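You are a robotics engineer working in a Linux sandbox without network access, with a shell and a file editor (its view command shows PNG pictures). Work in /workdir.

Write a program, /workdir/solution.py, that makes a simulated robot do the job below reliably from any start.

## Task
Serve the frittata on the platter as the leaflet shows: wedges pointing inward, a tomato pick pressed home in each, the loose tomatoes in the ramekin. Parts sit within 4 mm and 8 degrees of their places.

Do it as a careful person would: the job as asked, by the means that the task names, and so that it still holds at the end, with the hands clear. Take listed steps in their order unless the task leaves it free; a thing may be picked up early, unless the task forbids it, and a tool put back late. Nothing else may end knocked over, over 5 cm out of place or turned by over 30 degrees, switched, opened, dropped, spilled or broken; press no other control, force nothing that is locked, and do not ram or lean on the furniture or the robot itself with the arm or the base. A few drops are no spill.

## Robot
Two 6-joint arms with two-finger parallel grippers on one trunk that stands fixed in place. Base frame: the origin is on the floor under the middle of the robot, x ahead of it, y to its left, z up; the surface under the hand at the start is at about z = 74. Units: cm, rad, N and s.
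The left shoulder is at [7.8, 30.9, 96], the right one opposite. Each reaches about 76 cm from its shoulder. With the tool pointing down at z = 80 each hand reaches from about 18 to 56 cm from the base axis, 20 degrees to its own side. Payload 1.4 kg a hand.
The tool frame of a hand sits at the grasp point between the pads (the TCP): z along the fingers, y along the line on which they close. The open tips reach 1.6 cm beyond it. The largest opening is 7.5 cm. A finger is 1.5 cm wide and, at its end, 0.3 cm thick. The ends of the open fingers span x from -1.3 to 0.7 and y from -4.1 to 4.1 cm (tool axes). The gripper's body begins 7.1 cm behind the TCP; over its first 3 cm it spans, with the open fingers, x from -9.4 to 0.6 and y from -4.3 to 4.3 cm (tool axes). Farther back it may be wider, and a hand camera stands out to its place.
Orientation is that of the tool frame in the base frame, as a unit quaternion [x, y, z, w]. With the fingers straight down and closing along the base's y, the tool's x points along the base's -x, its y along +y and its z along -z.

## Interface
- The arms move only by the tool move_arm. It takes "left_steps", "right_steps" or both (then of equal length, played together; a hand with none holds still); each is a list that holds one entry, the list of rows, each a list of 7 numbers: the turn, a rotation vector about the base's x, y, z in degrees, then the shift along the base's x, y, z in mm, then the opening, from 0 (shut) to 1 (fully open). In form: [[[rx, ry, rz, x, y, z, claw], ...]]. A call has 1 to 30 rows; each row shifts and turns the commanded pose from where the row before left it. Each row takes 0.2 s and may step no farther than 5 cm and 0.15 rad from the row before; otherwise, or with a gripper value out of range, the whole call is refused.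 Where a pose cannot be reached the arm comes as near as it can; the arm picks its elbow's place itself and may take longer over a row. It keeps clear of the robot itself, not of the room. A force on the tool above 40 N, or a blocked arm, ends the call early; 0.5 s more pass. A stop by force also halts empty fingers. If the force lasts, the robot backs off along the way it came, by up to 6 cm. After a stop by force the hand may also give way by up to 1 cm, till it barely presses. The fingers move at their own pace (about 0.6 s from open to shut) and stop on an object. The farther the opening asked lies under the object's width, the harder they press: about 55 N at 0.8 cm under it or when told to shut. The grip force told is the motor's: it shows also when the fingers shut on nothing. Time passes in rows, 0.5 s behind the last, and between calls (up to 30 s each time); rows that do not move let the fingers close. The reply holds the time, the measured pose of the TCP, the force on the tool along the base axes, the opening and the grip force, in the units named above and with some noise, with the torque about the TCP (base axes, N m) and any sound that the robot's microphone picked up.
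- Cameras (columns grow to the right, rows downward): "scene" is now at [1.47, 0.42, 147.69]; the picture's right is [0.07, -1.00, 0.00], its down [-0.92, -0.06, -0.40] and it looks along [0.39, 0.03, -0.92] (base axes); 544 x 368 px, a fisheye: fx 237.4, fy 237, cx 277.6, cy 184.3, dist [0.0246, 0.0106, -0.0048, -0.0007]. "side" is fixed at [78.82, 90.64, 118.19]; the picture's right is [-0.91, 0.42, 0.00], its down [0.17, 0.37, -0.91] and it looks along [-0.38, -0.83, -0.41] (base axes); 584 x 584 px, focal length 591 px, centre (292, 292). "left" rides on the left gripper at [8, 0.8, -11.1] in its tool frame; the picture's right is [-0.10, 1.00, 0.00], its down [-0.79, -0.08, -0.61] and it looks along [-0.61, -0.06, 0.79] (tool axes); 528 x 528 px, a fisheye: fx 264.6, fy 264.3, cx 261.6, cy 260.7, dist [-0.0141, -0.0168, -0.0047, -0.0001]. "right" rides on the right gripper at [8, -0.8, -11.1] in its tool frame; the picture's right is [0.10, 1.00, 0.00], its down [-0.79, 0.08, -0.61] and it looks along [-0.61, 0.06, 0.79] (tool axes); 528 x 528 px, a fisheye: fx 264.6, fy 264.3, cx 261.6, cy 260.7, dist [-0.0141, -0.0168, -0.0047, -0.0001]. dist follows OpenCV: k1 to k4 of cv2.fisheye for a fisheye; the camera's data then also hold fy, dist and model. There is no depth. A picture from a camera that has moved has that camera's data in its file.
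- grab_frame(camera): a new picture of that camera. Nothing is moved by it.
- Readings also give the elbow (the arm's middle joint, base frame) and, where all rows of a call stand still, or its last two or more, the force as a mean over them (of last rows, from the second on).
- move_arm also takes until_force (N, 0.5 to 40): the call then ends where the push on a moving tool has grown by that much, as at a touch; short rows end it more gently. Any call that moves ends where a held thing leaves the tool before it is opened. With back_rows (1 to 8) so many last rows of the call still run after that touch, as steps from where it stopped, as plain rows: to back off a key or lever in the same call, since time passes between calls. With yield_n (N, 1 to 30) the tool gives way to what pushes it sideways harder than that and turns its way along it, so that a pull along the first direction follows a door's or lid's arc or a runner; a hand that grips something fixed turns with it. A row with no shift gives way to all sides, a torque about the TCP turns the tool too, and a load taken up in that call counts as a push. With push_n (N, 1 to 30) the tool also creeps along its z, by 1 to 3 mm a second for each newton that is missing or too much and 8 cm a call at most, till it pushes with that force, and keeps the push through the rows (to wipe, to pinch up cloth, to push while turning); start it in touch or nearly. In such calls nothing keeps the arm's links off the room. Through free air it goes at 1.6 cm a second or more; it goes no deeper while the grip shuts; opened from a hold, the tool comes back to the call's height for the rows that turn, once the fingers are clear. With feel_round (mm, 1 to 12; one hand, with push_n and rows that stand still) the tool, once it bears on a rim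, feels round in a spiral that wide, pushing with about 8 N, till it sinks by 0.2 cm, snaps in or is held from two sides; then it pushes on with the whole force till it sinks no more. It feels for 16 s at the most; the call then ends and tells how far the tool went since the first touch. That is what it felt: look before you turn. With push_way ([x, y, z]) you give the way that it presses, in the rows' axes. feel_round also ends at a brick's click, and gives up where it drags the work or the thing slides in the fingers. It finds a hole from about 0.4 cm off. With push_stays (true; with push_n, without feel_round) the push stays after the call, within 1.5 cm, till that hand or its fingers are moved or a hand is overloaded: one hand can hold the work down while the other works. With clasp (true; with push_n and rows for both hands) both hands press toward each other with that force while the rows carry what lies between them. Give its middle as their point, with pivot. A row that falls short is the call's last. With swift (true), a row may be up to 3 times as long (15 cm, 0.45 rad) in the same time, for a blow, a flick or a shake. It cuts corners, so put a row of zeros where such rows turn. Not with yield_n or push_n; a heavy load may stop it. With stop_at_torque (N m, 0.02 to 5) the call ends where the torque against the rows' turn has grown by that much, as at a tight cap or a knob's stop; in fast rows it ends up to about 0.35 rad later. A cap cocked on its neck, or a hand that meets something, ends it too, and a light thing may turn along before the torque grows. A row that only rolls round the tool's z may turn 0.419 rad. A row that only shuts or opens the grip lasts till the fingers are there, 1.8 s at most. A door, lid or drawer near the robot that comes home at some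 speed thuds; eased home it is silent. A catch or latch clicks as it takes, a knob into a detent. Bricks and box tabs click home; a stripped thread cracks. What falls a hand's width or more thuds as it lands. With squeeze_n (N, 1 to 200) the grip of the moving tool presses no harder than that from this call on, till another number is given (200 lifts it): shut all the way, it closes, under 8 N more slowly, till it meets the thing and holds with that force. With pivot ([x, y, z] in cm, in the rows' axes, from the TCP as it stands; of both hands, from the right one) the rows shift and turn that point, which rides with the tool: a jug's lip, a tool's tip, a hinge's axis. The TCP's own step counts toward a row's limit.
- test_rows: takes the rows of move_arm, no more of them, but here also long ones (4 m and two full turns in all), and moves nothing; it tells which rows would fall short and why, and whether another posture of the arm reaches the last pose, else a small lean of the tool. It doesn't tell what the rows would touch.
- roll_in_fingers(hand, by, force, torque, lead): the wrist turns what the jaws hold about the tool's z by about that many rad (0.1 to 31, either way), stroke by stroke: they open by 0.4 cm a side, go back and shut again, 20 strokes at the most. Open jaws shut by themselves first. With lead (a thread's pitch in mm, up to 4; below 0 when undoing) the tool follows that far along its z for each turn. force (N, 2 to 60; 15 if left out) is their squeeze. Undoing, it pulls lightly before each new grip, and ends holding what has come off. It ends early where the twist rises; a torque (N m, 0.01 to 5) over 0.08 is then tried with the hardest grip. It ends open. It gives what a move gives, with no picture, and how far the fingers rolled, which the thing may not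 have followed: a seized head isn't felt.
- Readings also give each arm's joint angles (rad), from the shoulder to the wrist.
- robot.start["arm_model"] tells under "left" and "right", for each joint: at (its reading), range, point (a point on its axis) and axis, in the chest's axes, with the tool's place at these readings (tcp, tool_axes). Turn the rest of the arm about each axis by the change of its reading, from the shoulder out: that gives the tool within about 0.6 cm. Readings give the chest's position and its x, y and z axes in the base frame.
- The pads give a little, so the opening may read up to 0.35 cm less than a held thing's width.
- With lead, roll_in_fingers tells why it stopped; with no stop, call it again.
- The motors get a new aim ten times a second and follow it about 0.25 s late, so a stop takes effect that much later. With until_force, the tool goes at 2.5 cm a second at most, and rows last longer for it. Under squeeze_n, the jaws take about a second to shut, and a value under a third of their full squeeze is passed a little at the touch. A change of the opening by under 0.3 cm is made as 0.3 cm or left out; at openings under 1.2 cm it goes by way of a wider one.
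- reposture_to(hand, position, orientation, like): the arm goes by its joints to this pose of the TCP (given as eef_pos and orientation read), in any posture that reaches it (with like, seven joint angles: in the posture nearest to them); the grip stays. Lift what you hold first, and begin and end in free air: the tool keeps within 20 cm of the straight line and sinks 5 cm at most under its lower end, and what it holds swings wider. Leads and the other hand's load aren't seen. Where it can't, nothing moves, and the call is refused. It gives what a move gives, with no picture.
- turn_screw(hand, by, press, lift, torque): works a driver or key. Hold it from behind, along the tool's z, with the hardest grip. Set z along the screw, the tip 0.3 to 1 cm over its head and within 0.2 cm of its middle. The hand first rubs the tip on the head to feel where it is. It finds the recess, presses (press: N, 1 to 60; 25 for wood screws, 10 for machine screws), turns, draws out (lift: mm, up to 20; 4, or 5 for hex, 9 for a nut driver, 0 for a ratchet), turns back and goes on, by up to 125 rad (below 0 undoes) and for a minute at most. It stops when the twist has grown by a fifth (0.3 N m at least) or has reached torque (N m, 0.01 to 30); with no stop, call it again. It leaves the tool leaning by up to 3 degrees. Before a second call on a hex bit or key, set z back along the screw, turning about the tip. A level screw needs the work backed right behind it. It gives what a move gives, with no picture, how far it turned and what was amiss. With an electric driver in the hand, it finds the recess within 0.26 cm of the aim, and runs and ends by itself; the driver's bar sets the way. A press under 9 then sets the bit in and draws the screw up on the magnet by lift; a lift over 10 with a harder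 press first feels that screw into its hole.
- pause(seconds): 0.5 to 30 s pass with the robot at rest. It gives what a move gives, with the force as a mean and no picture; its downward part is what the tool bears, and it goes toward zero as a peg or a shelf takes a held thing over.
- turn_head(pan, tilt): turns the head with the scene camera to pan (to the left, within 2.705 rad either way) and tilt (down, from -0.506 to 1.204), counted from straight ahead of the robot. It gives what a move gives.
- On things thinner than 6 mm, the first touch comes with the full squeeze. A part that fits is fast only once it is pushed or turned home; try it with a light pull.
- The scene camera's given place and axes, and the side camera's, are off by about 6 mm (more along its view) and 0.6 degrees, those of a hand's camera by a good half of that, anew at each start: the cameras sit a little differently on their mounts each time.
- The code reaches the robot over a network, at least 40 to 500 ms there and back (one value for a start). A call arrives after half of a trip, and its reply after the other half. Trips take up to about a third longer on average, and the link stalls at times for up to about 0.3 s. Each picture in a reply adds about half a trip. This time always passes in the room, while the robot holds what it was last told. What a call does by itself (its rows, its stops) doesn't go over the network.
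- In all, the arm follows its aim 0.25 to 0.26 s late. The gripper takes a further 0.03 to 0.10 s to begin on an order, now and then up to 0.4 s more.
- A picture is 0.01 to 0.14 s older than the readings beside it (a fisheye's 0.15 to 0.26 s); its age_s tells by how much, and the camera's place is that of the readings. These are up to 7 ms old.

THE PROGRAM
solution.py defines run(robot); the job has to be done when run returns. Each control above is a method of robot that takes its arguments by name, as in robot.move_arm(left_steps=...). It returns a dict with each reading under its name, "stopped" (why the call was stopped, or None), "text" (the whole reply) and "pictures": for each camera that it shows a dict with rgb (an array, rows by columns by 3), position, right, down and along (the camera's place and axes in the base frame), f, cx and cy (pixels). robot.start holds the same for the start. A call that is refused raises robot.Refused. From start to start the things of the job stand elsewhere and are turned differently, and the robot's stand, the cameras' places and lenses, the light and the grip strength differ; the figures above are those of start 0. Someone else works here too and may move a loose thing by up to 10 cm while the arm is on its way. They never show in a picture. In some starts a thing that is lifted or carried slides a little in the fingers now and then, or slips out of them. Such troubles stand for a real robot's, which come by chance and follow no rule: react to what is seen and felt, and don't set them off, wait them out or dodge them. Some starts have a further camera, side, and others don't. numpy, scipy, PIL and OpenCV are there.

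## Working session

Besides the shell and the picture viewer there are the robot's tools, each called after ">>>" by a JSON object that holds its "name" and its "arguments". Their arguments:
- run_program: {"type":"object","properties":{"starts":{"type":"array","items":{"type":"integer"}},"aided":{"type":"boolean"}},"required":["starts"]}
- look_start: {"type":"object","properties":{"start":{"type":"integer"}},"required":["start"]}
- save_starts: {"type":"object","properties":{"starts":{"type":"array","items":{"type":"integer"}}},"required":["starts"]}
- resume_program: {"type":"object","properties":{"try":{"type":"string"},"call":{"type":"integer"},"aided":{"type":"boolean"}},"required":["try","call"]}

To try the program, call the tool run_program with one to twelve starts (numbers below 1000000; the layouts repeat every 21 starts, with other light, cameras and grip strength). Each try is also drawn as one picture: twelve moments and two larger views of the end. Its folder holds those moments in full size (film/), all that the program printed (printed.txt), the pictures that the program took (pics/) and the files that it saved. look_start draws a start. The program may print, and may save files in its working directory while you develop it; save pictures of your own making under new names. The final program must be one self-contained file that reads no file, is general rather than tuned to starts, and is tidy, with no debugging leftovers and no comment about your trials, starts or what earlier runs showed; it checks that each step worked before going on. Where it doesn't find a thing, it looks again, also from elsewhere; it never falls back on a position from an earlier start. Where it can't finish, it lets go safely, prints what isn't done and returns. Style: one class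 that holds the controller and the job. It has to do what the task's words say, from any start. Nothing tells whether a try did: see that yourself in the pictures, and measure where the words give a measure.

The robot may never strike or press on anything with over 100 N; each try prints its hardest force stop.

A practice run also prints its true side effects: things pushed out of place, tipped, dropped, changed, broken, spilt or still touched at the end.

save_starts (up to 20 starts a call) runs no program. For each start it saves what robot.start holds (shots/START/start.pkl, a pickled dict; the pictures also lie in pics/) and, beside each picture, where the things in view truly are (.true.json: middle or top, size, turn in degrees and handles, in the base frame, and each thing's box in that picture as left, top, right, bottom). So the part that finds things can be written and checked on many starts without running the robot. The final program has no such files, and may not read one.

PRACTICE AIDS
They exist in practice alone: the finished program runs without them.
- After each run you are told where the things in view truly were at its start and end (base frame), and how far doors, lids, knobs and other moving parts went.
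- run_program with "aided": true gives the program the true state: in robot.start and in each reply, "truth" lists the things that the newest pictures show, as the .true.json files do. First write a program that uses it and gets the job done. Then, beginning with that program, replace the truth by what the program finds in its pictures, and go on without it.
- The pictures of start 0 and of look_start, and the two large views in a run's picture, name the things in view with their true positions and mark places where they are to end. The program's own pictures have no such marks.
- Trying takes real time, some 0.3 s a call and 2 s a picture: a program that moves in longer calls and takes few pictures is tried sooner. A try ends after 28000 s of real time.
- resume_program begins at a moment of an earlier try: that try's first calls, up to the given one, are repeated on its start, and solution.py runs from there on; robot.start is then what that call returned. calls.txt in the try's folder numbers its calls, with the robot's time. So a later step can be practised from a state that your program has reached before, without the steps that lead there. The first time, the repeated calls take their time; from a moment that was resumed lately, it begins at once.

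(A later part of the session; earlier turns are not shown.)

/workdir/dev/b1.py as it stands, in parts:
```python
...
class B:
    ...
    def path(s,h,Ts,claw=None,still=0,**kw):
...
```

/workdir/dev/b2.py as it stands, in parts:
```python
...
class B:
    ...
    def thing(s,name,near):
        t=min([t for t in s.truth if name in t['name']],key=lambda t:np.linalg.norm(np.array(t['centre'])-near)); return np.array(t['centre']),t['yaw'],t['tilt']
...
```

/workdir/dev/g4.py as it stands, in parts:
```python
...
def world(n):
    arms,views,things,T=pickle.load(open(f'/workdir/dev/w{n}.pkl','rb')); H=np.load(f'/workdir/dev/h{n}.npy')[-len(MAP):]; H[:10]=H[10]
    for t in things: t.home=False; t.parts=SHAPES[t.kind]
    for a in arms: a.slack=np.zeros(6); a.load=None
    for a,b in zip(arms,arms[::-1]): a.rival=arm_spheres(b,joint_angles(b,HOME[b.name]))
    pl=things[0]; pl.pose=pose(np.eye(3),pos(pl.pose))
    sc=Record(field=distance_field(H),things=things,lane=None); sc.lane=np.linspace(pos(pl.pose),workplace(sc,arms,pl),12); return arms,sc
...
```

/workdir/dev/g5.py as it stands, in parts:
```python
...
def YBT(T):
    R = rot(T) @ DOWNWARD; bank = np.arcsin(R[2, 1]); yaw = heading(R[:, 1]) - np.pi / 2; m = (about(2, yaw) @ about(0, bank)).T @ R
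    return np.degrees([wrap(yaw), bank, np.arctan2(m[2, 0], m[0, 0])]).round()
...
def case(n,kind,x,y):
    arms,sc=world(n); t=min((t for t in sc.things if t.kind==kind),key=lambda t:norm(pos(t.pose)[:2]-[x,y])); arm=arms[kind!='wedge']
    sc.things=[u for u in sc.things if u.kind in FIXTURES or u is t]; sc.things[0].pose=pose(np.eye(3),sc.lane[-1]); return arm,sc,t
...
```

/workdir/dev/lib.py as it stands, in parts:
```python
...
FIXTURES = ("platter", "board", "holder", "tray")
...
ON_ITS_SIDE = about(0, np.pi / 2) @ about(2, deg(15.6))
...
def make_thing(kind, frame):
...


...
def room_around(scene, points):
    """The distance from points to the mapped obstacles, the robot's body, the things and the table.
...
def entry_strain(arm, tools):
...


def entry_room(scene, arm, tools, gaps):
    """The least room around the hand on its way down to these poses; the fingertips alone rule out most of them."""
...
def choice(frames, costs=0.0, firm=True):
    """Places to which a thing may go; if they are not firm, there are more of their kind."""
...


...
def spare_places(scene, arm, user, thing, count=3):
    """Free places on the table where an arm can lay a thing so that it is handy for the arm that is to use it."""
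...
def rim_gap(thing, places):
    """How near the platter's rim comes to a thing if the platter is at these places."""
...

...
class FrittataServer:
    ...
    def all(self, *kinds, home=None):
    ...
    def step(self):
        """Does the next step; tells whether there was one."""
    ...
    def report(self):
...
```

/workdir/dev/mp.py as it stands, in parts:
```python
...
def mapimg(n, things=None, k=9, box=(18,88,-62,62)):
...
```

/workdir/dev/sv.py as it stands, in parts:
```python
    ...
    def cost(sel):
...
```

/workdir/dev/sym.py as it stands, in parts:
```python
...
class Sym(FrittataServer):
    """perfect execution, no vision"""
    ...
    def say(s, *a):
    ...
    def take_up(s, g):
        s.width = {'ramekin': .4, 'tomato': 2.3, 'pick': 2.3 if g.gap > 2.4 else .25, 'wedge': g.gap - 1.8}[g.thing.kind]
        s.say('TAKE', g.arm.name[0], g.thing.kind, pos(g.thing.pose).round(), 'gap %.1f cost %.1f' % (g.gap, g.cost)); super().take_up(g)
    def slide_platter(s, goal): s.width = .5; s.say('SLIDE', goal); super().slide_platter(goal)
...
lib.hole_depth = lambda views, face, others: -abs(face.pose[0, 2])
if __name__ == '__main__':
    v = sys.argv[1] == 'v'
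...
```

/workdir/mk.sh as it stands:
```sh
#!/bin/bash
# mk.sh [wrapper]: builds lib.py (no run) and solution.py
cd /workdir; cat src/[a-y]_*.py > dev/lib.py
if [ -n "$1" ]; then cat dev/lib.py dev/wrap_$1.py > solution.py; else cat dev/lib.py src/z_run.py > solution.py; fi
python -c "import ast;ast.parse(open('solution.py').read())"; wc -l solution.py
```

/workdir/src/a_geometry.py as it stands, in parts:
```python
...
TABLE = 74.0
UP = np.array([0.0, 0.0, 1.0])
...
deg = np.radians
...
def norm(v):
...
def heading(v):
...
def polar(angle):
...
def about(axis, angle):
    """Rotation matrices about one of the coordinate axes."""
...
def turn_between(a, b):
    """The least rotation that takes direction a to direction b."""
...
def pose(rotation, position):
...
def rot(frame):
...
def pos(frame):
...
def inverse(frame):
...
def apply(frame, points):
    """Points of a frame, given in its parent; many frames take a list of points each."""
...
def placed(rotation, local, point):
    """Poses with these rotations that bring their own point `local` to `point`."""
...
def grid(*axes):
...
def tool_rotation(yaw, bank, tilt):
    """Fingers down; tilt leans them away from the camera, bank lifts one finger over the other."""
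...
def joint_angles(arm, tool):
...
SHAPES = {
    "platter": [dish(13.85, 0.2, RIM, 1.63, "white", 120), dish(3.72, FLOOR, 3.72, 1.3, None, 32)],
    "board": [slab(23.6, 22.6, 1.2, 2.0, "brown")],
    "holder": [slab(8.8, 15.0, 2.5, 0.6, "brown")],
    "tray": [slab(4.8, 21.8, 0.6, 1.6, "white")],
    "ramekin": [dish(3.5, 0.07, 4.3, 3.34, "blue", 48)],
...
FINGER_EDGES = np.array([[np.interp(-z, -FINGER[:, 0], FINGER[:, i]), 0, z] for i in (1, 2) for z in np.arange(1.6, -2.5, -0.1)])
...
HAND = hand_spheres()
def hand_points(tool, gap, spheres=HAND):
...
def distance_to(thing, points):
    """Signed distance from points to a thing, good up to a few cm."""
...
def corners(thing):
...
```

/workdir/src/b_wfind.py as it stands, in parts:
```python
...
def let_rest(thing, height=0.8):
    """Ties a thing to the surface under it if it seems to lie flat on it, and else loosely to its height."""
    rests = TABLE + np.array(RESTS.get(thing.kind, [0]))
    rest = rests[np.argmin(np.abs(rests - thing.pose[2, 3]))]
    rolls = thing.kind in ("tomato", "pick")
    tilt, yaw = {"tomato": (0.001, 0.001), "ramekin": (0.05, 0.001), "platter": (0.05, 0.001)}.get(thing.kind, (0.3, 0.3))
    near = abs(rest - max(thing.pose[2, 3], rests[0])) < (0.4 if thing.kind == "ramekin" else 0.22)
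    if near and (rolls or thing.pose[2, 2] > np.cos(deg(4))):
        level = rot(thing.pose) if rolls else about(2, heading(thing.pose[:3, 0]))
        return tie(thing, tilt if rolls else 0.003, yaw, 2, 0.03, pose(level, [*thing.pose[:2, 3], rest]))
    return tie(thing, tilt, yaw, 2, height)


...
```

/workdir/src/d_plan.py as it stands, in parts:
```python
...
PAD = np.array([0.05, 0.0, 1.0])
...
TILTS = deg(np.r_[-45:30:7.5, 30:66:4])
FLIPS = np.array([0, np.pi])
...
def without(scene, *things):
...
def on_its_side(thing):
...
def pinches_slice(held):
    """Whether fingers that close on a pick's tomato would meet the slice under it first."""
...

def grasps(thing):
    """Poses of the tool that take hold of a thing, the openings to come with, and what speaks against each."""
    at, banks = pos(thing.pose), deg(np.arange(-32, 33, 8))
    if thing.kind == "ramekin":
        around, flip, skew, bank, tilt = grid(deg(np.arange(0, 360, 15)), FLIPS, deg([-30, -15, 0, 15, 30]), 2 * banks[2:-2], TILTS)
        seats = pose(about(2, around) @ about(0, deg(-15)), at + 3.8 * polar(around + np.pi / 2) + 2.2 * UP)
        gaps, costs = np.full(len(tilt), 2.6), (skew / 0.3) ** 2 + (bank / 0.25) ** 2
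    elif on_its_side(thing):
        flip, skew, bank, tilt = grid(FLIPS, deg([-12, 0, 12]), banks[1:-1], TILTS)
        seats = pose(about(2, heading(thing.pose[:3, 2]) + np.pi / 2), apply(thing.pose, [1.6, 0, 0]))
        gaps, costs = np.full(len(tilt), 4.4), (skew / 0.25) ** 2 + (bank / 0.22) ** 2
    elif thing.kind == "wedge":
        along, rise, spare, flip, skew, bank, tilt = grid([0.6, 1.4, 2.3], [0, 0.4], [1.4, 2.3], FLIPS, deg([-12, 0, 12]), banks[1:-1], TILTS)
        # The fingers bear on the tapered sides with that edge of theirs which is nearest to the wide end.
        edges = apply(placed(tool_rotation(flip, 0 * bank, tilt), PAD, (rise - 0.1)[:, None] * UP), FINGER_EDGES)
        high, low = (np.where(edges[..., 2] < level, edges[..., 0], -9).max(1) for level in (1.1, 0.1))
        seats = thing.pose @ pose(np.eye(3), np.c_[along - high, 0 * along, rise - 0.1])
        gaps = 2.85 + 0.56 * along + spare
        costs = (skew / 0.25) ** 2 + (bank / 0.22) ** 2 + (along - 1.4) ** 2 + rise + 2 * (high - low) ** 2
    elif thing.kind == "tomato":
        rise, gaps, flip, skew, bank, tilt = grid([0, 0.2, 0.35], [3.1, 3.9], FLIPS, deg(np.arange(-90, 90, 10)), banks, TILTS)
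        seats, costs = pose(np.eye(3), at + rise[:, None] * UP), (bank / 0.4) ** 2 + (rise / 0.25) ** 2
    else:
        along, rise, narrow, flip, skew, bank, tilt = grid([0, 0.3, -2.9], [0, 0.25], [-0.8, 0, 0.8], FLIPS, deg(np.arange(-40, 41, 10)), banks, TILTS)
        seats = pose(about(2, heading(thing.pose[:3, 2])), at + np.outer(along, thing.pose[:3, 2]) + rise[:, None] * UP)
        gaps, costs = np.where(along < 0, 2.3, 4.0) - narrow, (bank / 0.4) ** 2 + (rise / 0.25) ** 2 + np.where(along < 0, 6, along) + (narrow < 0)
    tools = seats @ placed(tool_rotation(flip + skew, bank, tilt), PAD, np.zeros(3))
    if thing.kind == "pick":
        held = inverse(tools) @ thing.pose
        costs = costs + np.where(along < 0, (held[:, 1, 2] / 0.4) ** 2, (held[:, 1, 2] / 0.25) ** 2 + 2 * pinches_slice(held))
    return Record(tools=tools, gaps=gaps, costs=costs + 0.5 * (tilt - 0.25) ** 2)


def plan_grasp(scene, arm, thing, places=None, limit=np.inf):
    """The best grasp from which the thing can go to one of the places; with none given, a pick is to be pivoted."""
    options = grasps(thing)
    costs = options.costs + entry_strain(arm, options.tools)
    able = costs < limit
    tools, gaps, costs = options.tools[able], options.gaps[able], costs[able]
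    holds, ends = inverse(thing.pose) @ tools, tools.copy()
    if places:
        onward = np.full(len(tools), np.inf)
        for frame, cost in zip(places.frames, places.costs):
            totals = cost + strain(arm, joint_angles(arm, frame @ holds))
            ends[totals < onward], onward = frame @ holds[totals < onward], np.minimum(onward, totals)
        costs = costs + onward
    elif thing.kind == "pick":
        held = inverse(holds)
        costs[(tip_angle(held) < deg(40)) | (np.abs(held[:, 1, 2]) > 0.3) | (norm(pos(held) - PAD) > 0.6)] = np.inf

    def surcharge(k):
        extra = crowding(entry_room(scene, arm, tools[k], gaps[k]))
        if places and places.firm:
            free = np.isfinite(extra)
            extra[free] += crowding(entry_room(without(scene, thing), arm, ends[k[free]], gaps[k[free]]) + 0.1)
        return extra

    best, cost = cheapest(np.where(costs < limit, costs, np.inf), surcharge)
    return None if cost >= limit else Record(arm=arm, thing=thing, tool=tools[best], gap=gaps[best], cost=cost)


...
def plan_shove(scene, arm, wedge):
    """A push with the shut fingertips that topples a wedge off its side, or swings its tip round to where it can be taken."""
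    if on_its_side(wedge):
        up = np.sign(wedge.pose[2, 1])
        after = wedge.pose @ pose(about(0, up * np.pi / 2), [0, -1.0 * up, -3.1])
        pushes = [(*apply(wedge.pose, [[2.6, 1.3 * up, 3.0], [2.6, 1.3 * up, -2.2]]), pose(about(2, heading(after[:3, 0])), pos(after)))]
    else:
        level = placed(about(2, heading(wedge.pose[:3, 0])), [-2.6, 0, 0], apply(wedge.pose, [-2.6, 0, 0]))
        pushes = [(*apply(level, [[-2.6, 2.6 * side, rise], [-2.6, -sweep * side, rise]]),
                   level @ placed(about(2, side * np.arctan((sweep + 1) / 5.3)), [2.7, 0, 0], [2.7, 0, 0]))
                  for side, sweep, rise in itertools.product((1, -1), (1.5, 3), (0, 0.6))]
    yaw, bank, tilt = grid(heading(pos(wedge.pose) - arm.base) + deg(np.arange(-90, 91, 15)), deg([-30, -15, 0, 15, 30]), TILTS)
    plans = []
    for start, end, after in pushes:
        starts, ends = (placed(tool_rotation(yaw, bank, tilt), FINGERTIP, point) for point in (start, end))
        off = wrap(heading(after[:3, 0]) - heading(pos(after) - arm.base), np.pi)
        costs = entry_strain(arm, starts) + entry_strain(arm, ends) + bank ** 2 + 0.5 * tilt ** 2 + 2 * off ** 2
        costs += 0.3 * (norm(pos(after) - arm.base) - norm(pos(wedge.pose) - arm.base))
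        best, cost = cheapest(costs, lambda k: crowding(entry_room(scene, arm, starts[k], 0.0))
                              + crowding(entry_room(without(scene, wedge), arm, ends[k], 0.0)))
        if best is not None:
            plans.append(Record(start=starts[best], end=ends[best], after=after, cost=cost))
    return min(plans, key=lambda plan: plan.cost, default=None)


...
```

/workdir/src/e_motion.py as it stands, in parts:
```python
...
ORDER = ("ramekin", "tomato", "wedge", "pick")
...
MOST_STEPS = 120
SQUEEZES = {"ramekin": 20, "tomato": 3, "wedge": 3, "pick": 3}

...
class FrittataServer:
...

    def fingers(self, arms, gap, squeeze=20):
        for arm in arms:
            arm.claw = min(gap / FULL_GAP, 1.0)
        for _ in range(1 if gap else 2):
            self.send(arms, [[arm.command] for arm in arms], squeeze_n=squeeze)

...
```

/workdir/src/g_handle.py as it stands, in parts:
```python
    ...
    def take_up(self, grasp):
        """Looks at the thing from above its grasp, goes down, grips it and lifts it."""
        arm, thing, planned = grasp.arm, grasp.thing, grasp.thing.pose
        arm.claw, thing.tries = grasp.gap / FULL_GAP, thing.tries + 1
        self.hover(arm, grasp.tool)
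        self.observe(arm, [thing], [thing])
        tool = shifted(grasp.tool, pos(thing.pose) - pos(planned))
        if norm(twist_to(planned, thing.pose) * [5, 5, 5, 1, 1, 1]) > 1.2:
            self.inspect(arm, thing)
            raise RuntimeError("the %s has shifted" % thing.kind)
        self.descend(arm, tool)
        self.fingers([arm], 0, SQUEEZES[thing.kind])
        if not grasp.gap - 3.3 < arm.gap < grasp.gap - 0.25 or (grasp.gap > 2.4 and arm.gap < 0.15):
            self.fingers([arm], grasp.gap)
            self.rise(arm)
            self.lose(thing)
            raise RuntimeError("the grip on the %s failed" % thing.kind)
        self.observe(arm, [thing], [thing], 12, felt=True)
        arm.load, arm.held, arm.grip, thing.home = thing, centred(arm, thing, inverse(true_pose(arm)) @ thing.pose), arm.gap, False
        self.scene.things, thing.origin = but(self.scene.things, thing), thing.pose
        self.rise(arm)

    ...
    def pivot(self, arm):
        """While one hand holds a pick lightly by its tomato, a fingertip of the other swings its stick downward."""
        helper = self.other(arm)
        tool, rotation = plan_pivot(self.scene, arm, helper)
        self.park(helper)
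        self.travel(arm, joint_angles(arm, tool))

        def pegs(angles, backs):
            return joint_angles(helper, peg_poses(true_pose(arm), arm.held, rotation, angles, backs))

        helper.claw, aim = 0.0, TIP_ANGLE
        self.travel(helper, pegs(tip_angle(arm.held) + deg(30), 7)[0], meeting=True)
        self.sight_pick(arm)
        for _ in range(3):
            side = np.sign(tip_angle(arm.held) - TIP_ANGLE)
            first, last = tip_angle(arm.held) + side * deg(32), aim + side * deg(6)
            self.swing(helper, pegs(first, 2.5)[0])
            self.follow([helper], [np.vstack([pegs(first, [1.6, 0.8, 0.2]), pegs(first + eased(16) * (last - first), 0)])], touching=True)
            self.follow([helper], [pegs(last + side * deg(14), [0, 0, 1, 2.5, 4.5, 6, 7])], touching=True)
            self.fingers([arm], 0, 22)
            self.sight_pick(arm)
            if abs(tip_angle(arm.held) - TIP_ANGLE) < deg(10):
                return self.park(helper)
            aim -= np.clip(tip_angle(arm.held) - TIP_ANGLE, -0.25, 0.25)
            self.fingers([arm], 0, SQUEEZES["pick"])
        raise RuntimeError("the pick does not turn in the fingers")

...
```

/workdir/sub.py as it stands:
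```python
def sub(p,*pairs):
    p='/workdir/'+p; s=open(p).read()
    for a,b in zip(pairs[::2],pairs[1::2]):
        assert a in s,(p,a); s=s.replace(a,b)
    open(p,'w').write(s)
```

```bash
cd /workdir && cat > /tmp/e4.py <<'EOF'
import sys; sys.path.insert(0,'/workdir')
from sub import sub
s=open('/workdir/src/d_plan.py').read()
i=s.index('def grasps(thing):'); j=s.index('def plan_grasp(')
s=s[:i]+'''def grasps(thing):
    """Poses of the tool that take hold of a thing, its width there, the openings to come with, and what speaks against each."""
    at, banks = pos(thing.pose), deg(np.arange(-32, 33, 8))
    if thing.kind == "ramekin":
        around, spare, flip, skew, bank, tilt = grid(deg(np.arange(0, 360, 15)), [2.2], FLIPS, deg([-30, -15, 0, 15, 30]), 2 * banks[2:-2], TILTS)
        seats = pose(about(2, around) @ about(0, deg(-15)), at + 3.8 * polar(around + np.pi / 2) + 2.2 * UP)
        widths, costs = 0.4, (skew / 0.3) ** 2 + (bank / 0.25) ** 2
    elif on_its_side(thing):
        spare, flip, skew, bank, tilt = grid([1.9], FLIPS, deg([-12, 0, 12]), banks[1:-1], TILTS)
        seats = pose(about(2, heading(thing.pose[:3, 2]) + np.pi / 2), apply(thing.pose, [1.6, 0, 0]))
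        widths, costs = 2.5, (skew / 0.25) ** 2 + (bank / 0.22) ** 2
    elif thing.kind == "wedge":
        along, rise, spare, flip, skew, bank, tilt = grid([0.6, 1.4, 2.3], [0, 0.4], [1.4, 2.3], FLIPS, deg([-12, 0, 12]), banks[1:-1], TILTS)
        # The fingers bear on the tapered sides with that edge of theirs which is nearest to the wide end.
        edges = apply(placed(tool_rotation(flip, 0 * bank, tilt), PAD, (rise - 0.1)[:, None] * UP), FINGER_EDGES)
        high, low = (np.where(edges[..., 2] < level, edges[..., 0], -9).max(1) for level in (1.1, 0.1))
        seats = thing.pose @ pose(np.eye(3), np.c_[along - high, 0 * along, rise - 0.1])
        widths = 2.85 + 0.56 * along
        costs = (skew / 0.25) ** 2 + (bank / 0.22) ** 2 + (along - 1.4) ** 2 + rise + 2 * (high - low) ** 2
    elif thing.kind == "tomato":
        rise, spare, flip, skew, bank, tilt = grid([0, 0.2, 0.35], [0.8, 1.6], FLIPS, deg(np.arange(-90, 90, 10)), banks, TILTS)
        seats, widths, costs = pose(np.eye(3), at + rise[:, None] * UP), 2.3, (bank / 0.4) ** 2 + (rise / 0.25) ** 2
    else:
        # A pick is taken by its tomato, or else by its stick near the tip or by its knob.
        spot, rise, spare, flip, skew, bank, tilt = grid(range(4), [0, 0.25], [0.9, 1.7, 2.5], FLIPS, deg(np.arange(-40, 41, 10)), banks, TILTS)
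        along, widths, costs = np.array([[0, 2.3, 0], [0.3, 2.3, 0.3], [-2.9, 0.15, 6], [3.2, 0.5, 7]])[spot].T
        seats = pose(about(2, heading(thing.pose[:3, 2])), at + np.outer(along, thing.pose[:3, 2]) + rise[:, None] * UP)
        costs = costs + (bank / 0.4) ** 2 + (rise / 0.25) ** 2 + (spare > 2)
    tools = seats @ placed(tool_rotation(flip + skew, bank, tilt), PAD, np.zeros(3))
    if thing.kind == "pick":
        held, k = inverse(tools) @ thing.pose, widths > 1
        costs += (held[:, 1, 2] / np.where(k, 0.25, 0.4)) ** 2
        costs[k] += 2 * pinches_slice(held[k])
    return Record(tools=tools, widths=widths + 0 * spare, gaps=widths + spare, costs=costs + 0.5 * (tilt - 0.25) ** 2)


'''+s[j:]
open('/workdir/src/d_plan.py','w').write(s)
sub('src/d_plan.py','''tool=tools[best], gap=gaps[best], cost=cost)''','''tool=tools[best], gap=gaps[best], width=options.widths[able][best], cost=cost)''',
'''- norm(pos(wedge.pose) - arm.base))
''','''- norm(pos(wedge.pose) - arm.base))
        costs += 3 * max(1.5 - room_around(without(scene, wedge), apply(after, corners(wedge)).clip([0, -99, TABLE + 2])).min(), 0)
''')
sub('src/g_handle.py','''        self.fingers([arm], 0, SQUEEZES[thing.kind])
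        if not grasp.gap - 3.3 < arm.gap < grasp.gap - 0.25 or (grasp.gap > 2.4 and arm.gap < 0.15):
''','''        self.fingers([arm], 0, GENTLY if grasp.width > 1 else FIRMLY)
        if abs(arm.gap - grasp.width) > 0.2 + 0.2 * grasp.width:
''','self.fingers([arm], 0, 22)','self.fingers([arm], 0, FIRMLY)','SQUEEZES["pick"]','GENTLY')
sub('src/e_motion.py','SQUEEZES = {"ramekin": 20, "tomato": 3, "wedge": 3, "pick": 3}','GENTLY, FIRMLY = 3, 21','squeeze=20','squeeze=FIRMLY')
sub('dev/sym.py',"s.width = {'ramekin': .4, 'tomato': 2.3, 'pick': 2.3 if g.gap > 2.4 else .25, 'wedge': g.gap - 1.8}[g.thing.kind]","s.width = g.width", "'gap %.1f cost %.1f' % (g.gap, g.cost)","'w %.1f cost %.1f' % (g.width, g.cost)")
EOF
python /tmp/e4.py && ./mk.sh dev && cd dev && export OMP_NUM_THREADS=1 OPENBLAS_NUM_THREADS=1 && (python sym.py v 14 > /tmp/g4a.txt 2>&1 & python sym.py v 9 > /tmp/g4b.txt 2>&1; wait; cat /tmp/g4a.txt /tmp/g4b.txt)
```

```text
2312 solution.py
TAKE r tomato [ 37. -19.  75.] w 2.3 cost 1.5
ASIDE tomato [27. 10. 75.]
SLIDE [41.5  -2.93 74.  ]
TAKE r ramekin [ 66. -27.  74.] w 0.4 cost 0.0
TAKE r tomato [ 28. -25.  75.] w 2.3 cost 0.0
TAKE r tomato [ 26. -39.  75.] w 2.3 cost 0.0
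TAKE r tomato [ 59. -40.  75.] w 2.3 cost 0.0
TAKE r tomato [27. 10. 75.] w 2.3 cost 1.5
TAKE l wedge [39. 19. 76.] w 3.6 cost 0.6
TAKE l wedge [53. 26. 77.] w 3.6 cost 0.5
TAKE l wedge [50. 37. 77.] w 3.6 cost 0.5
TAKE l wedge [61. 44. 75.] w 3.6 cost 3.9
TAKE l wedge [39. 38. 75.] w 2.5 cost 0.0
ASIDE wedge [33. 48. 75.]
SHOVE [33. 48. 75.] 0.2
SEEK wedge [31. 51. 74.]
TAKE l wedge [31. 51. 74.] w 3.6 cost 6.3
TAKE l wedge [69. 14. 76.] w 4.1 cost 10.5
ASIDE wedge [33. 48. 76.]
TAKE l wedge [33. 48. 76.] w 3.6 cost 0.5
TAKE r pick [ 44. -29.  76.] w 2.3 cost 0.6
TAKE r pick [ 40. -42.  75.] w 2.3 cost 0.1
TAKE r pick [ 46. -46.  76.] w 2.3 cost 2.3
TAKE r pick [ 64. -36.  75.] w 2.3 cost 3.5
ASIDE pick [ 35. -44.  75.]
TAKE r pick [ 35. -44.  75.] w 2.3 cost 0.1
TAKE r pick [ 56. -47.  75.] w 2.3 cost 4.0
ASIDE pick [ 35. -40.  75.]
TAKE r pick [ 35. -40.  75.] w 2.3 cost 0.1
PRINT trying again: no pick can be reached
PRINT trying again: no pick can be reached
PRINT trying again: no pick can be reached
PRINT trying again: no pick can be reached
PRINT trying again: no pick can be reached
PRINT trying again: no pick can be reached
PRINT trying again: no pick can be reached
PRINT trying again: no pick can be reached
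PRINT trying again: no pick can be reached
PRINT trying again: no pick can be reached
PRINT trying again: no pick can be reached
PRINT trying again: no pick can be reached
PRINT trying again: no pick can be reached
PRINT trying again: no pick can be reached
PRINT not in place: pick (1 of 6)
14 steps 38 asides 5 rows 4121 38s {'SHOVE [33. 48. 75.] 0.2': 1, 'SEEK wedge [31. 51. 74.]': 1, 'TAKE l wedge [31. 51. 74.] w 3.6 cost 6.3': 1, 'TAKE l wedge [69. 14. 76.] w 4.1 cost 10.5': 1, 'PRINT trying again: no pick can be reached': 14, 'PRINT not in place: pick (1 of 6)': 1}
TAKE l wedge [34.  2. 75.] w 3.6 cost 1.6
ASIDE wedge [35. 46. 75.]
TAKE l wedge [35. 18. 75.] w 3.6 cost 1.6
ASIDE wedge [33. 24. 75.]
TAKE r tomato [39. -8. 75.] w 2.3 cost 1.5
ASIDE tomato [27. 12. 75.]
TAKE r pick [ 36. -16.  75.] w 2.3 cost 4.7
ASIDE pick [ 31. -40.  75.]
SLIDE [41.5   0.86 74.  ]
TAKE r ramekin [ 66. -20.  74.] w 0.4 cost 0.0
TAKE r tomato [ 38. -25.  75.] w 2.3 cost 0.0
TAKE r tomato [ 24. -28.  75.] w 2.3 cost 0.3
TAKE r tomato [ 57. -42.  75.] w 2.3 cost 0.0
TAKE r tomato [27. 12. 75.] w 2.3 cost 1.5
TAKE l wedge [62. 30. 76.] w 3.6 cost 0.5
TAKE l wedge [53. 48. 76.] w 3.2 cost 1.1
TAKE l wedge [42. 33. 77.] w 3.6 cost 0.8
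TAKE l wedge [35. 46. 75.] w 3.6 cost 1.6
TAKE l wedge [33. 24. 75.] w 3.6 cost 1.6
TAKE l wedge [65. 40. 77.] w 3.6 cost 0.5
ASIDE wedge [35. 46. 77.]
TAKE l wedge [35. 46. 77.] w 3.6 cost 0.3
TAKE r pick [ 68. -33.  75.] w 2.3 cost 3.1
TAKE l pick [ 27. -14.  75.] w 2.3 cost 1.2
ASIDE pick [ 33. -20.  75.]
TAKE r pick [ 33. -20.  75.] w 2.3 cost 0.1
TAKE r pick [ 32. -32.  75.] w 2.3 cost 3.9
ASIDE pick [ 33. -22.  75.]
TAKE r pick [ 33. -22.  75.] w 2.3 cost 0.1
TAKE r pick [ 41. -44.  75.] w 2.3 cost 4.2
ASIDE pick [ 33. -22.  75.]
TAKE r pick [ 33. -22.  75.] w 2.3 cost 0.1
TAKE r pick [ 31. -40.  75.] w 2.3 cost 4.8
ASIDE pick [ 33. -36.  75.]
TAKE r pick [ 33. -36.  75.] w 2.3 cost 1.6
TAKE r pick [ 60. -31.  75.] w 0.1 cost 8.1
ASIDE pick [ 35. -40.  75.]
TAKE r pick [ 35. -40.  75.] w 2.3 cost 0.1
PRINT the frittata is served
9 steps 29 asides 10 rows 5083 72s {'TAKE r pick [ 60. -31.  75.] w 0.1 cost 8.1': 1, 'PRINT the frittata is served': 1}
```

```bash
cd /workdir/dev && python - <<'EOF'
from g5 import *
arm,sc,t=case(14,'pick',78,-35)
o=grasps(t); cost=o.costs+entry_strain(arm,o.tools); k=np.flatnonzero(np.isfinite(cost)&(o.widths==.5)); room=entry_room(sc,arm,o.tools[k],o.gaps[k])
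print(len(k),(room>.05).sum())
for j in np.argsort(-room)[:60:5]:
    T=o.tools[k[j]]; P=hand_points(T,o.gaps[k[j]]); r=room_around(sc,P)-HAND[:,3]
    print(YBT(T),o.gaps[k[j]],'%.1f'%cost[k[j]],room[j].round(2),pos(inverse(T)@t.pose),HAND[r.argmin()],joint_angles(arm,T))
print(plan_grasp(sc,arm,t,spare_places(sc,arm,arm,t)))
print(np.degrees(np.arcsin(t.pose[2,2])))
EOF
python - <<'EOF'
import sys; sys.path.insert(0,'/workdir/dev')
from g4 import *
for n in range(20):
    arms,sc=world(n); print(n,[(int(np.degrees(np.arcsin(t.pose[2,2]))),round(t.pose[2,3]-74,1),round(t.match,1)) for t in sc.things if t.kind=='pick'])
EOF
```

```text
1029 0
[118. -32. -37.] 1.4 13.5 -1.0 [ 2.25 -1.92  2.3 ] [-8.4  3.5 -7.4  1.2  0. ] [ 0.1   1.56  0.31  0.53 -0.42  1.93]
[-62.  32.  46.] 1.4 11.9 -1.0 [-1.94  1.92  2.61] [ 0.   0.   1.6  0.  -1. ] [ 0.01  1.41  0.49  0.4  -0.49 -1.12]
[-52.  16.  62.] 1.4 10.4 -1.0 [-2.09  1.32  2.98] [  8.9  -0.8 -12.    1.7   0. ] [ 0.08  1.52  0.34  0.36 -0.73 -0.78]
[-52.  24.  62.] 1.4 9.9 -1.0 [-1.92  1.44  3.07] [  8.9  -0.8 -12.    1.7   0. ] [ 0.07  1.42  0.59  0.14 -0.67 -0.85]
[-52.  32.  54.] 1.4 10.7 -1.0 [-2.02  1.53  2.9 ] [  8.9  -0.8 -12.    1.7   0. ] [ 0.02  1.35  0.71  0.11 -0.47 -0.96]
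[-42.  16.  54.] 1.4 8.9 -1.0 [-2.53  0.84  2.69] [  8.9  -0.8 -12.    1.7   0. ] [ 0.02  1.43  0.45  0.37 -0.45 -0.68]
[-42.  24.  54.] 1.4 9.0 -1.0 [-2.43  0.99  2.77] [  8.9  -0.8 -12.    1.7   0. ] [-0.    1.36  0.65  0.18 -0.37 -0.75]
[-42.  32.  46.] 1.4 10.0 -1.0 [-2.54  1.11  2.51] [ 0.   0.   1.6  0.  -1. ] [-0.06  1.35  0.65  0.21 -0.16 -0.83]
[-32.   0.  58.] 1.4 9.1 -1.0 [-2.59  0.    2.81] [  8.9  -0.8 -12.    1.7   0. ] [ 0.05  1.49  0.34  0.39 -0.51 -0.35]
[-32.  16.  50.] 1.4 8.6 -1.0 [-2.78  0.35  2.45] [ 0.   0.   1.6  0.  -1. ] [-0.03  1.42  0.44  0.4  -0.24 -0.55]
[-32.  24.  50.] 1.4 8.7 -1.0 [-2.73  0.52  2.49] [ 0.   0.   1.6  0.  -1. ] [-0.06  1.36  0.61  0.24 -0.14 -0.63]
[-32.  32.  46.] 1.4 9.6 -1.0 [-2.77  0.68  2.35] [ 0.   0.   1.6  0.  -1. ] [-0.1   1.37  0.61  0.22  0.01 -0.71]
None
-23.643087478966475
0 [(-14, np.float64(1.2), np.float64(0.8)), (-14, np.float64(1.2), np.float64(0.8)), (-14, np.float64(1.1), np.float64(0.9)), (-14, np.float64(1.2), np.float64(0.9)), (-14, np.float64(1.2), np.float64(0.8)), (-10, np.float64(1.2), np.float64(0.8))]
1 [(-17, np.float64(1.2), np.float64(0.9)), (-9, np.float64(1.9), np.float64(0.8)), (-11, np.float64(1.2), np.float64(0.9)), (19, np.float64(1.8), np.float64(0.9)), (-16, np.float64(1.2), np.float64(0.8)), (-14, np.float64(1.2), np.float64(0.8))]
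2 [(-15, np.float64(1.2), np.float64(0.8)), (-16, np.float64(1.2), np.float64(0.7)), (-15, np.float64(1.2), np.float64(0.8)), (-16, np.float64(1.2), np.float64(0.8)), (-15, np.float64(1.2), np.float64(0.9)), (-5, np.float64(1.4), np.float64(0.8))]
3 [(-18, np.float64(1.2), np.float64(0.8)), (-11, np.float64(1.2), np.float64(0.8)), (-17, np.float64(1.2), np.float64(0.9)), (-17, np.float64(1.2), np.float64(0.9)), (4, np.float64(1.5), np.float64(0.9)), (-21, np.float64(1.5), np.float64(0.7))]
4 [(-5, np.float64(1.2), np.float64(0.9)), (-17, np.float64(1.2), np.float64(0.9)), (-13, np.float64(1.2), np.float64(0.9)), (-9, np.float64(1.2), np.float64(0.7)), (-12, np.float64(1.2), np.float64(0.8)), (-8, np.float64(1.8), np.float64(0.8))]
5 [(-16, np.float64(1.2), np.float64(0.8)), (-15, np.float64(1.2), np.float64(0.9)), (-16, np.float64(1.2), np.float64(0.9)), (35, np.float64(2.4), np.float64(0.8)), (-15, np.float64(1.2), np.float64(0.9)), (-13, np.float64(1.2), np.float64(0.9))]
6 [(18, np.float64(1.8), np.float64(0.8)), (-19, np.float64(1.2), np.float64(0.7)), (-15, np.float64(1.2), np.float64(0.7)), (-15, np.float64(1.2), np.float64(0.9)), (-16, np.float64(1.2), np.float64(0.8)), (-66, np.float64(1.2), np.float64(0.6))]
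7 [(-15, np.float64(1.2), np.float64(0.8)), (-12, np.float64(1.2), np.float64(0.8)), (-11, np.float64(1.2), np.float64(0.9)), (-6, np.float64(1.2), np.float64(0.9)), (-15, np.float64(1.2), np.float64(0.9)), (-9, np.float64(1.3), np.float64(0.9))]
8 [(-16, np.float64(1.2), np.float64(0.9)), (-7, np.float64(1.2), np.float64(0.9)), (-6, np.float64(1.2), np.float64(0.8)), (-16, np.float64(1.2), np.float64(0.8)), (-18, np.float64(1.2), np.float64(0.9)), (-17, np.float64(1.2), np.float64(0.8))]
9 [(-16, np.float64(1.2), np.float64(0.9)), (-19, np.float64(1.2), np.float64(0.8)), (-15, np.float64(1.2), np.float64(0.9)), (-14, np.float64(1.2), np.float64(0.8)), (-17, np.float64(1.2), np.float64(0.9)), (-12, np.float64(1.3), np.float64(0.9))]
10 [(-5, np.float64(1.2), np.float64(0.8)), (-17, np.float64(1.2), np.float64(0.8)), (-15, np.float64(1.2), np.float64(0.8)), (-18, np.float64(1.2), np.float64(0.9)), (-18, np.float64(1.2), np.float64(0.8)), (-9, np.float64(1.2), np.float64(0.8))]
11 [(-6, np.float64(1.2), np.float64(0.8)), (-4, np.float64(1.2), np.float64(0.8)), (-14, np.float64(1.2), np.float64(0.9)), (-15, np.float64(1.2), np.float64(0.9)), (-14, np.float64(1.2), np.float64(0.8)), (-11, np.float64(1.2), np.float64(0.9))]
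12 [(-15, np.float64(1.2), np.float64(0.8)), (-8, np.float64(1.8), np.float64(0.8)), (-19, np.float64(1.2), np.float64(0.8)), (-5, np.float64(1.2), np.float64(0.9)), (-15, np.float64(1.2), np.float64(0.9)), (-16, np.float64(1.2), np.float64(0.9))]
13 [(-14, np.float64(1.2), np.float64(0.8)), (-26, np.float64(1.2), np.float64(0.8)), (-17, np.float64(1.2), np.float64(0.7)), (-15, np.float64(1.2), np.float64(0.9)), (-16, np.float64(1.2), np.float64(0.9)), (-12, np.float64(1.2), np.float64(0.7))]
14 [(-14, np.float64(1.2), np.float64(0.7)), (-22, np.float64(1.2), np.float64(0.8)), (11, np.float64(1.8), np.float64(0.8)), (-10, np.float64(1.8), np.float64(0.8)), (-23, np.float64(1.2), np.float64(0.7)), (-6, np.float64(1.4), np.float64(0.9))]
15 [(-15, np.float64(1.2), np.float64(0.8)), (-15, np.float64(1.2), np.float64(0.7)), (7, np.float64(1.5), np.float64(0.8)), (-14, np.float64(1.2), np.float64(0.9)), (-5, np.float64(1.2), np.float64(0.9))]
16 [(-4, np.float64(1.2), np.float64(0.7)), (-17, np.float64(1.2), np.float64(0.9)), (-16, np.float64(1.2), np.float64(0.8)), (-17, np.float64(1.2), np.float64(0.9)), (-16, np.float64(1.2), np.float64(0.8)), (0, np.float64(1.2), np.float64(0.9))]
17 [(-15, np.float64(1.2), np.float64(0.8)), (-7, np.float64(1.2), np.float64(0.8)), (-14, np.float64(1.2), np.float64(0.9)), (-16, np.float64(1.2), np.float64(0.9)), (0, np.float64(1.2), np.float64(0.8)), (-8, np.float64(1.7), np.float64(0.8))]
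18 [(-15, np.float64(1.2), np.float64(0.9)), (-16, np.float64(1.2), np.float64(0.9)), (-5, np.float64(1.2), np.float64(0.9)), (-18, np.float64(1.2), np.float64(0.7)), (-15, np.float64(1.2), np.float64(0.9)), (-15, np.float64(1.2), np.float64(0.8))]
19 [(-18, np.float64(1.2), np.float64(0.8)), (-14, np.float64(1.2), np.float64(0.9)), (-18, np.float64(1.2), np.float64(0.9)), (-17, np.float64(1.2), np.float64(0.9)), (14, np.float64(1.8), np.float64(0.8)), (-15, np.float64(1.3), np.float64(0.8))]
```

```bash
cd /workdir && cat > /tmp/e5.py <<'EOF'
import sys; sys.path.insert(0,'/workdir')
from sub import sub
sub('src/d_plan.py','''        seats = pose(about(2, heading(thing.pose[:3, 2])), at + np.outer(along, thing.pose[:3, 2]) + rise[:, None] * UP)
''','''        spots = np.maximum(at + np.outer(along, thing.pose[:3, 2]), [0, -99, TABLE + 0.6])
        seats = pose(about(2, heading(thing.pose[:3, 2])), spots + rise[:, None] * UP)
''','[3.2, 0.5, 7]','[3.0, 0.45, 7]')
sub('src/b_wfind.py','''    rolls = thing.kind in ("tomato", "pick")
''','''    rolls = thing.kind in ("tomato", "pick")
    if thing.kind == "pick":
        # Its knob lies on the table at the lowest.
        axis, slope = thing.pose[:3, 2], -0.26 - 0.3 * max(thing.pose[2, 3] - rests[0], 0)
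        if axis[2] < slope:
            thing.pose = pose(turn_between(axis, polar(heading(axis)) + slope * UP) @ rot(thing.pose), pos(thing.pose))
''')
sub('dev/g4.py',"    for t in things: t.home=False; t.parts=SHAPES[t.kind]\n","    for t in things: t.home=False; t.parts=SHAPES[t.kind]; let_rest(t)\n")
EOF
python /tmp/e5.py && ./mk.sh dev && cd dev && python - <<'EOF'
from g5 import *
for c in (14,'pick',78,-35),(6,'pick',78,-29),(13,'pick',79,-30):
    arm,sc,t=case(*c); g=plan_grasp(sc,arm,t,spare_places(sc,arm,arm,t)); print(g and (YBT(g.tool),g.width,g.gap,g.cost,pos(g.tool),apply(g.tool,[.3,0,1.6])))
EOF
```

```text
2318 solution.py
(array([-22.,   0.,  54.]), np.float64(0.45), np.float64(2.15), np.float64(17.411412011853812), array([ 74.95, -33.53,  75.48]), array([ 75.98, -33.95,  74.3 ]))
(array([-9., 16., 54.]), np.float64(2.3), np.float64(3.1999999999999997), np.float64(9.655749603689653), array([ 76.86, -29.28,  76.01]), array([ 78.02, -29.14,  74.87]))
(array([ 42., -32.,  54.]), np.float64(0.15), np.float64(1.8499999999999999), np.float64(9.80547347262736), array([ 75.96, -32.22,  76.32]), array([ 77.21, -31.94,  75.31]))
```

```bash
cd /workdir/dev && cat > rnd.py <<'EOF'
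import sym, g4
from sym import *
def rworld(seed):
    arms,sc=g4.world(seed%20); r=np.random.default_rng(seed); sc.things=[t for t in sc.things if t.kind in FIXTURES]; y0=sc.things[0].pose[1,3]
    for kind in ['ramekin']+['wedge']*6+['pick']*6+['tomato']*4:
        while True:
            x,y={'ramekin':(r.uniform(60,81),r.uniform(-38,-18)),'wedge':(r.uniform(31,73),r.uniform(0,50))}.get(kind,(r.uniform(23,79),r.uniform(-48,5)))
            R=about(2,r.uniform(0,7)); z={'ramekin':0,'wedge':1.3}.get(kind,1.19)
            if kind=='pick': R=R@about(1,deg(r.choice([95,104])))
            if kind=='wedge' and r.random()<.03: R=R@ON_ITS_SIDE; z=1.5
            t=make_thing(kind,pose(R,[x,y+y0,TABLE+z])); b=[u for u in sc.things if u.kind=='board'][0]
            if kind=='wedge' and distance_to(b,apply(t.pose,corners(t))*[1,1,0]+[0,0,74.6]).max()<0: t.pose[2,3]+=1.2
            P=apply(t.pose,corners(t)); P=np.vstack([P,(P+np.roll(P,3,0))/2]); low=P[:,2].min(); P[:,2]=np.maximum(P[:,2],low+.5)
            if norm(pos(t.pose)[:2]-arms[kind!='wedge'].base[:2])>(75 if kind=='ramekin' else 72 if kind!='wedge' else 67): continue
            if room_around(sc,P).min()>.25 and rim_gap(t,pos(sc.things[0].pose))>0.3 and all(norm(pos(u.pose)-pos(t.pose))>5.5 for u in sc.things if u.kind not in FIXTURES): break
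        sc.things.append(t)
    return arms,sc
sym.world=rworld
if __name__=='__main__':
    v = sys.argv[1] == 'v'
    for n in map(int, sys.argv[1 + v:]):
        t0 = time.time(); s = Sym(n, v); lib.print = lambda *a: s.say('PRINT', *a); k = 0
        while s.step() and k < 90 and sum(s.failures.values())<3: k += 1
        s.report(); left=[(t.kind,pos(t.pose)[:2].round().tolist()) for t in s.all(*ORDER,home=False)][:3]
        keep = [l for l in s.log if not l.startswith(('TAKE', 'ASIDE', 'SLIDE','SEEK','PRINT the fr')) or (l.startswith('TAKE') and float(l.split()[-1]) > 9)]
        print(n, 'steps', k, 'asides', sum(l.startswith('ASIDE') for l in s.log), '%.0fs' % (time.time() - t0), dict(Counter(keep)), left or '', flush=True)
EOF
export OMP_NUM_THREADS=1 OPENBLAS_NUM_THREADS=1; (timeout 560 python rnd.py $(seq 100 111) > /tmp/g4a.txt 2>&1 & timeout 560 python rnd.py $(seq 112 123) > /tmp/g4b.txt 2>&1; wait; cat /tmp/g4a.txt /tmp/g4b.txt | cut -c1-500)
```

```text
100 steps 22 asides 3 27s {} 
101 steps 26 asides 7 35s {'TAKE r pick [ 68. -48.  75.] w 0.5 cost 14.5': 1} 
102 steps 25 asides 5 29s {'SHOVE [33. 48. 75.] 0.5': 1, 'TAKE r pick [ 76. -40.  75.] w 0.1 cost 9.2': 1} 
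103 steps 26 asides 6 30s {'SHOVE [33. 48. 75.] 0.5': 1} 
/workdir/dev/lib.py:1234: RuntimeWarning: invalid value encountered in subtract
  return choice(frames, costs[spot] - costs[best[0]] + 2 * off ** 2 + 8 * askew, firm=False)
104 steps 11 asides 8 38s {'PRINT trying again: no pick can be reached': 3, 'PRINT not in place: ramekin (1 of 1), tomato (4 of 4), wedge (6 of 6), pick (6 of 6)': 1} [('ramekin', [69.0, -33.0]), ('wedge', [59.0, 20.0]), ('wedge', [53.0, 14.0])]
105 steps 25 asides 5 33s {'SHOVE [33. 48. 75.] 0.4': 1} 
106 steps 22 asides 3 28s {} 
107 steps 17 asides 14 51s {'PRINT trying again: no tomato can be reached': 3, 'PRINT not in place: ramekin (1 of 1), tomato (4 of 4), wedge (6 of 6), pick (6 of 6)': 1} [('ramekin', [74.0, -26.0]), ('wedge', [33.0, 19.0]), ('wedge', [39.0, 49.0])]
108 steps 26 asides 7 61s {} 
109 steps 26 asides 7 35s {'TAKE r pick [ 76. -42.  75.] w 2.3 cost 13.2': 1} 
110 steps 25 asides 6 30s {} 
111 steps 24 asides 4 34s {'SHOVE [65. 48. 75.] 3.6': 1, 'TAKE r pick [ 61. -15.  75.] w 0.1 cost 9.2': 1} 
112 steps 24 asides 5 25s {} 
113 steps 24 asides 5 25s {'TAKE r pick [ 73. -44.  75.] w 0.1 cost 11.3': 1} 
/workdir/dev/lib.py:1234: RuntimeWarning: invalid value encountered in subtract
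  return choice(frames, costs[spot] - costs[best[0]] + 2 * off ** 2 + 8 * askew, firm=False)
114 steps 9 asides 6 37s {'PRINT trying again: no pick can be reached': 3, 'PRINT not in place: ramekin (1 of 1), tomato (4 of 4), wedge (6 of 6), pick (6 of 6)': 1} [('ramekin', [75.0, -39.0]), ('wedge', [34.0, 43.0]), ('wedge', [61.0, 19.0])]
115 steps 25 asides 5 47s {'SHOVE [50. 45. 75.] 4.1': 1} 
116 steps 26 asides 7 34s {} 
117 steps 14 asides 11 44s {'PRINT trying again: no tomato can be reached': 3, 'PRINT not in place: ramekin (1 of 1), tomato (4 of 4), wedge (6 of 6), pick (6 of 6)': 1} [('ramekin', [78.0, -34.0]), ('wedge', [54.0, 44.0]), ('wedge', [35.0, 29.0])]
118 steps 25 asides 6 30s {} 
119 steps 22 asides 3 30s {} 
```

```bash
cd /workdir && ps aux | grep -c "rnd.py" ; grep -n "def spare_places" -A 20 src/d_plan.py; cd dev && python - <<'EOF'
from rnd import *
from mp import mapimg
ims=[mapimg(n%20,rworld(n)[1].things,k=7) for n in (104,107,114,117)]
cv2.imwrite('/workdir/v/a.png',np.vstack([np.hstack(ims[:2]),np.hstack(ims[2:])]))
EOF
```

```text
1
201:def spare_places(scene, arm, user, thing, count=3):
202-    """Free places on the table where an arm can lay a thing so that it is handy for the arm that is to use it."""
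203-    x, y = grid(np.arange(27, 56, 2.0), np.arange(-44, 50, 2.0))
204-    spots, scene = np.c_[x, y, TABLE + 0 * x], without(scene, thing)
205-    room = room_around(scene, spots[:, None] + np.vstack([ring(0, 2, 1), ring(2.8, 2, 8), ring(5.5, 2, 16)])).min(1)
206-    costs = np.where(room < 1.5, np.inf, 0.5 * (4.1 - room) ** 2) + 0.02 * norm(spots - pos(thing.pose))
207-    for base, weight in (arm.base, 0.3), (user.base, 1.5):
208-        costs += weight * (np.maximum(np.abs(norm(spots[:, :2] - base[:2]) - 38) - 4, 0) / 4) ** 2
209-    costs += np.interp(norm(spots[:, None] - scene.lane).min(1) - RIM - norm(corners(thing)).max(), [1.6, 2, 3.5, 5.5], [200, 4, 1, 0])
210-    best = np.argsort(costs)[:4 * count:4]
211-    spot, yaw, askew = grid(best, deg(np.arange(0, 360, 15)), [0, 1])
212-    rotations = about(2, yaw) @ np.array([levelled(thing), rot(thing.pose)])[askew]
213-    frames = pose(rotations, spots[spot] + (0.03 - (rotations[:, 2] @ corners(thing).T).min(1))[:, None] * UP)
214-    # A wedge that lies crosswise can be taken from either end; a pick is best taken from beyond its tip.
215-    outward = heading(spots[spot] - user.base)
216-    off = {"wedge": wrap(heading(rotations[:, :, 1]) - outward, np.pi), "pick": wrap(heading(rotations[:, :, 2]) - outward)}.get(thing.kind, 0)
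217-    return choice(frames, costs[spot] - costs[best[0]] + 2 * off ** 2 + 8 * askew, firm=False)
218-
219-
220-def plan_shove(scene, arm, wedge):
221-    """A push with the shut fingertips that topples a wedge off its side, or swings its tip round to where it can be taken."""
```

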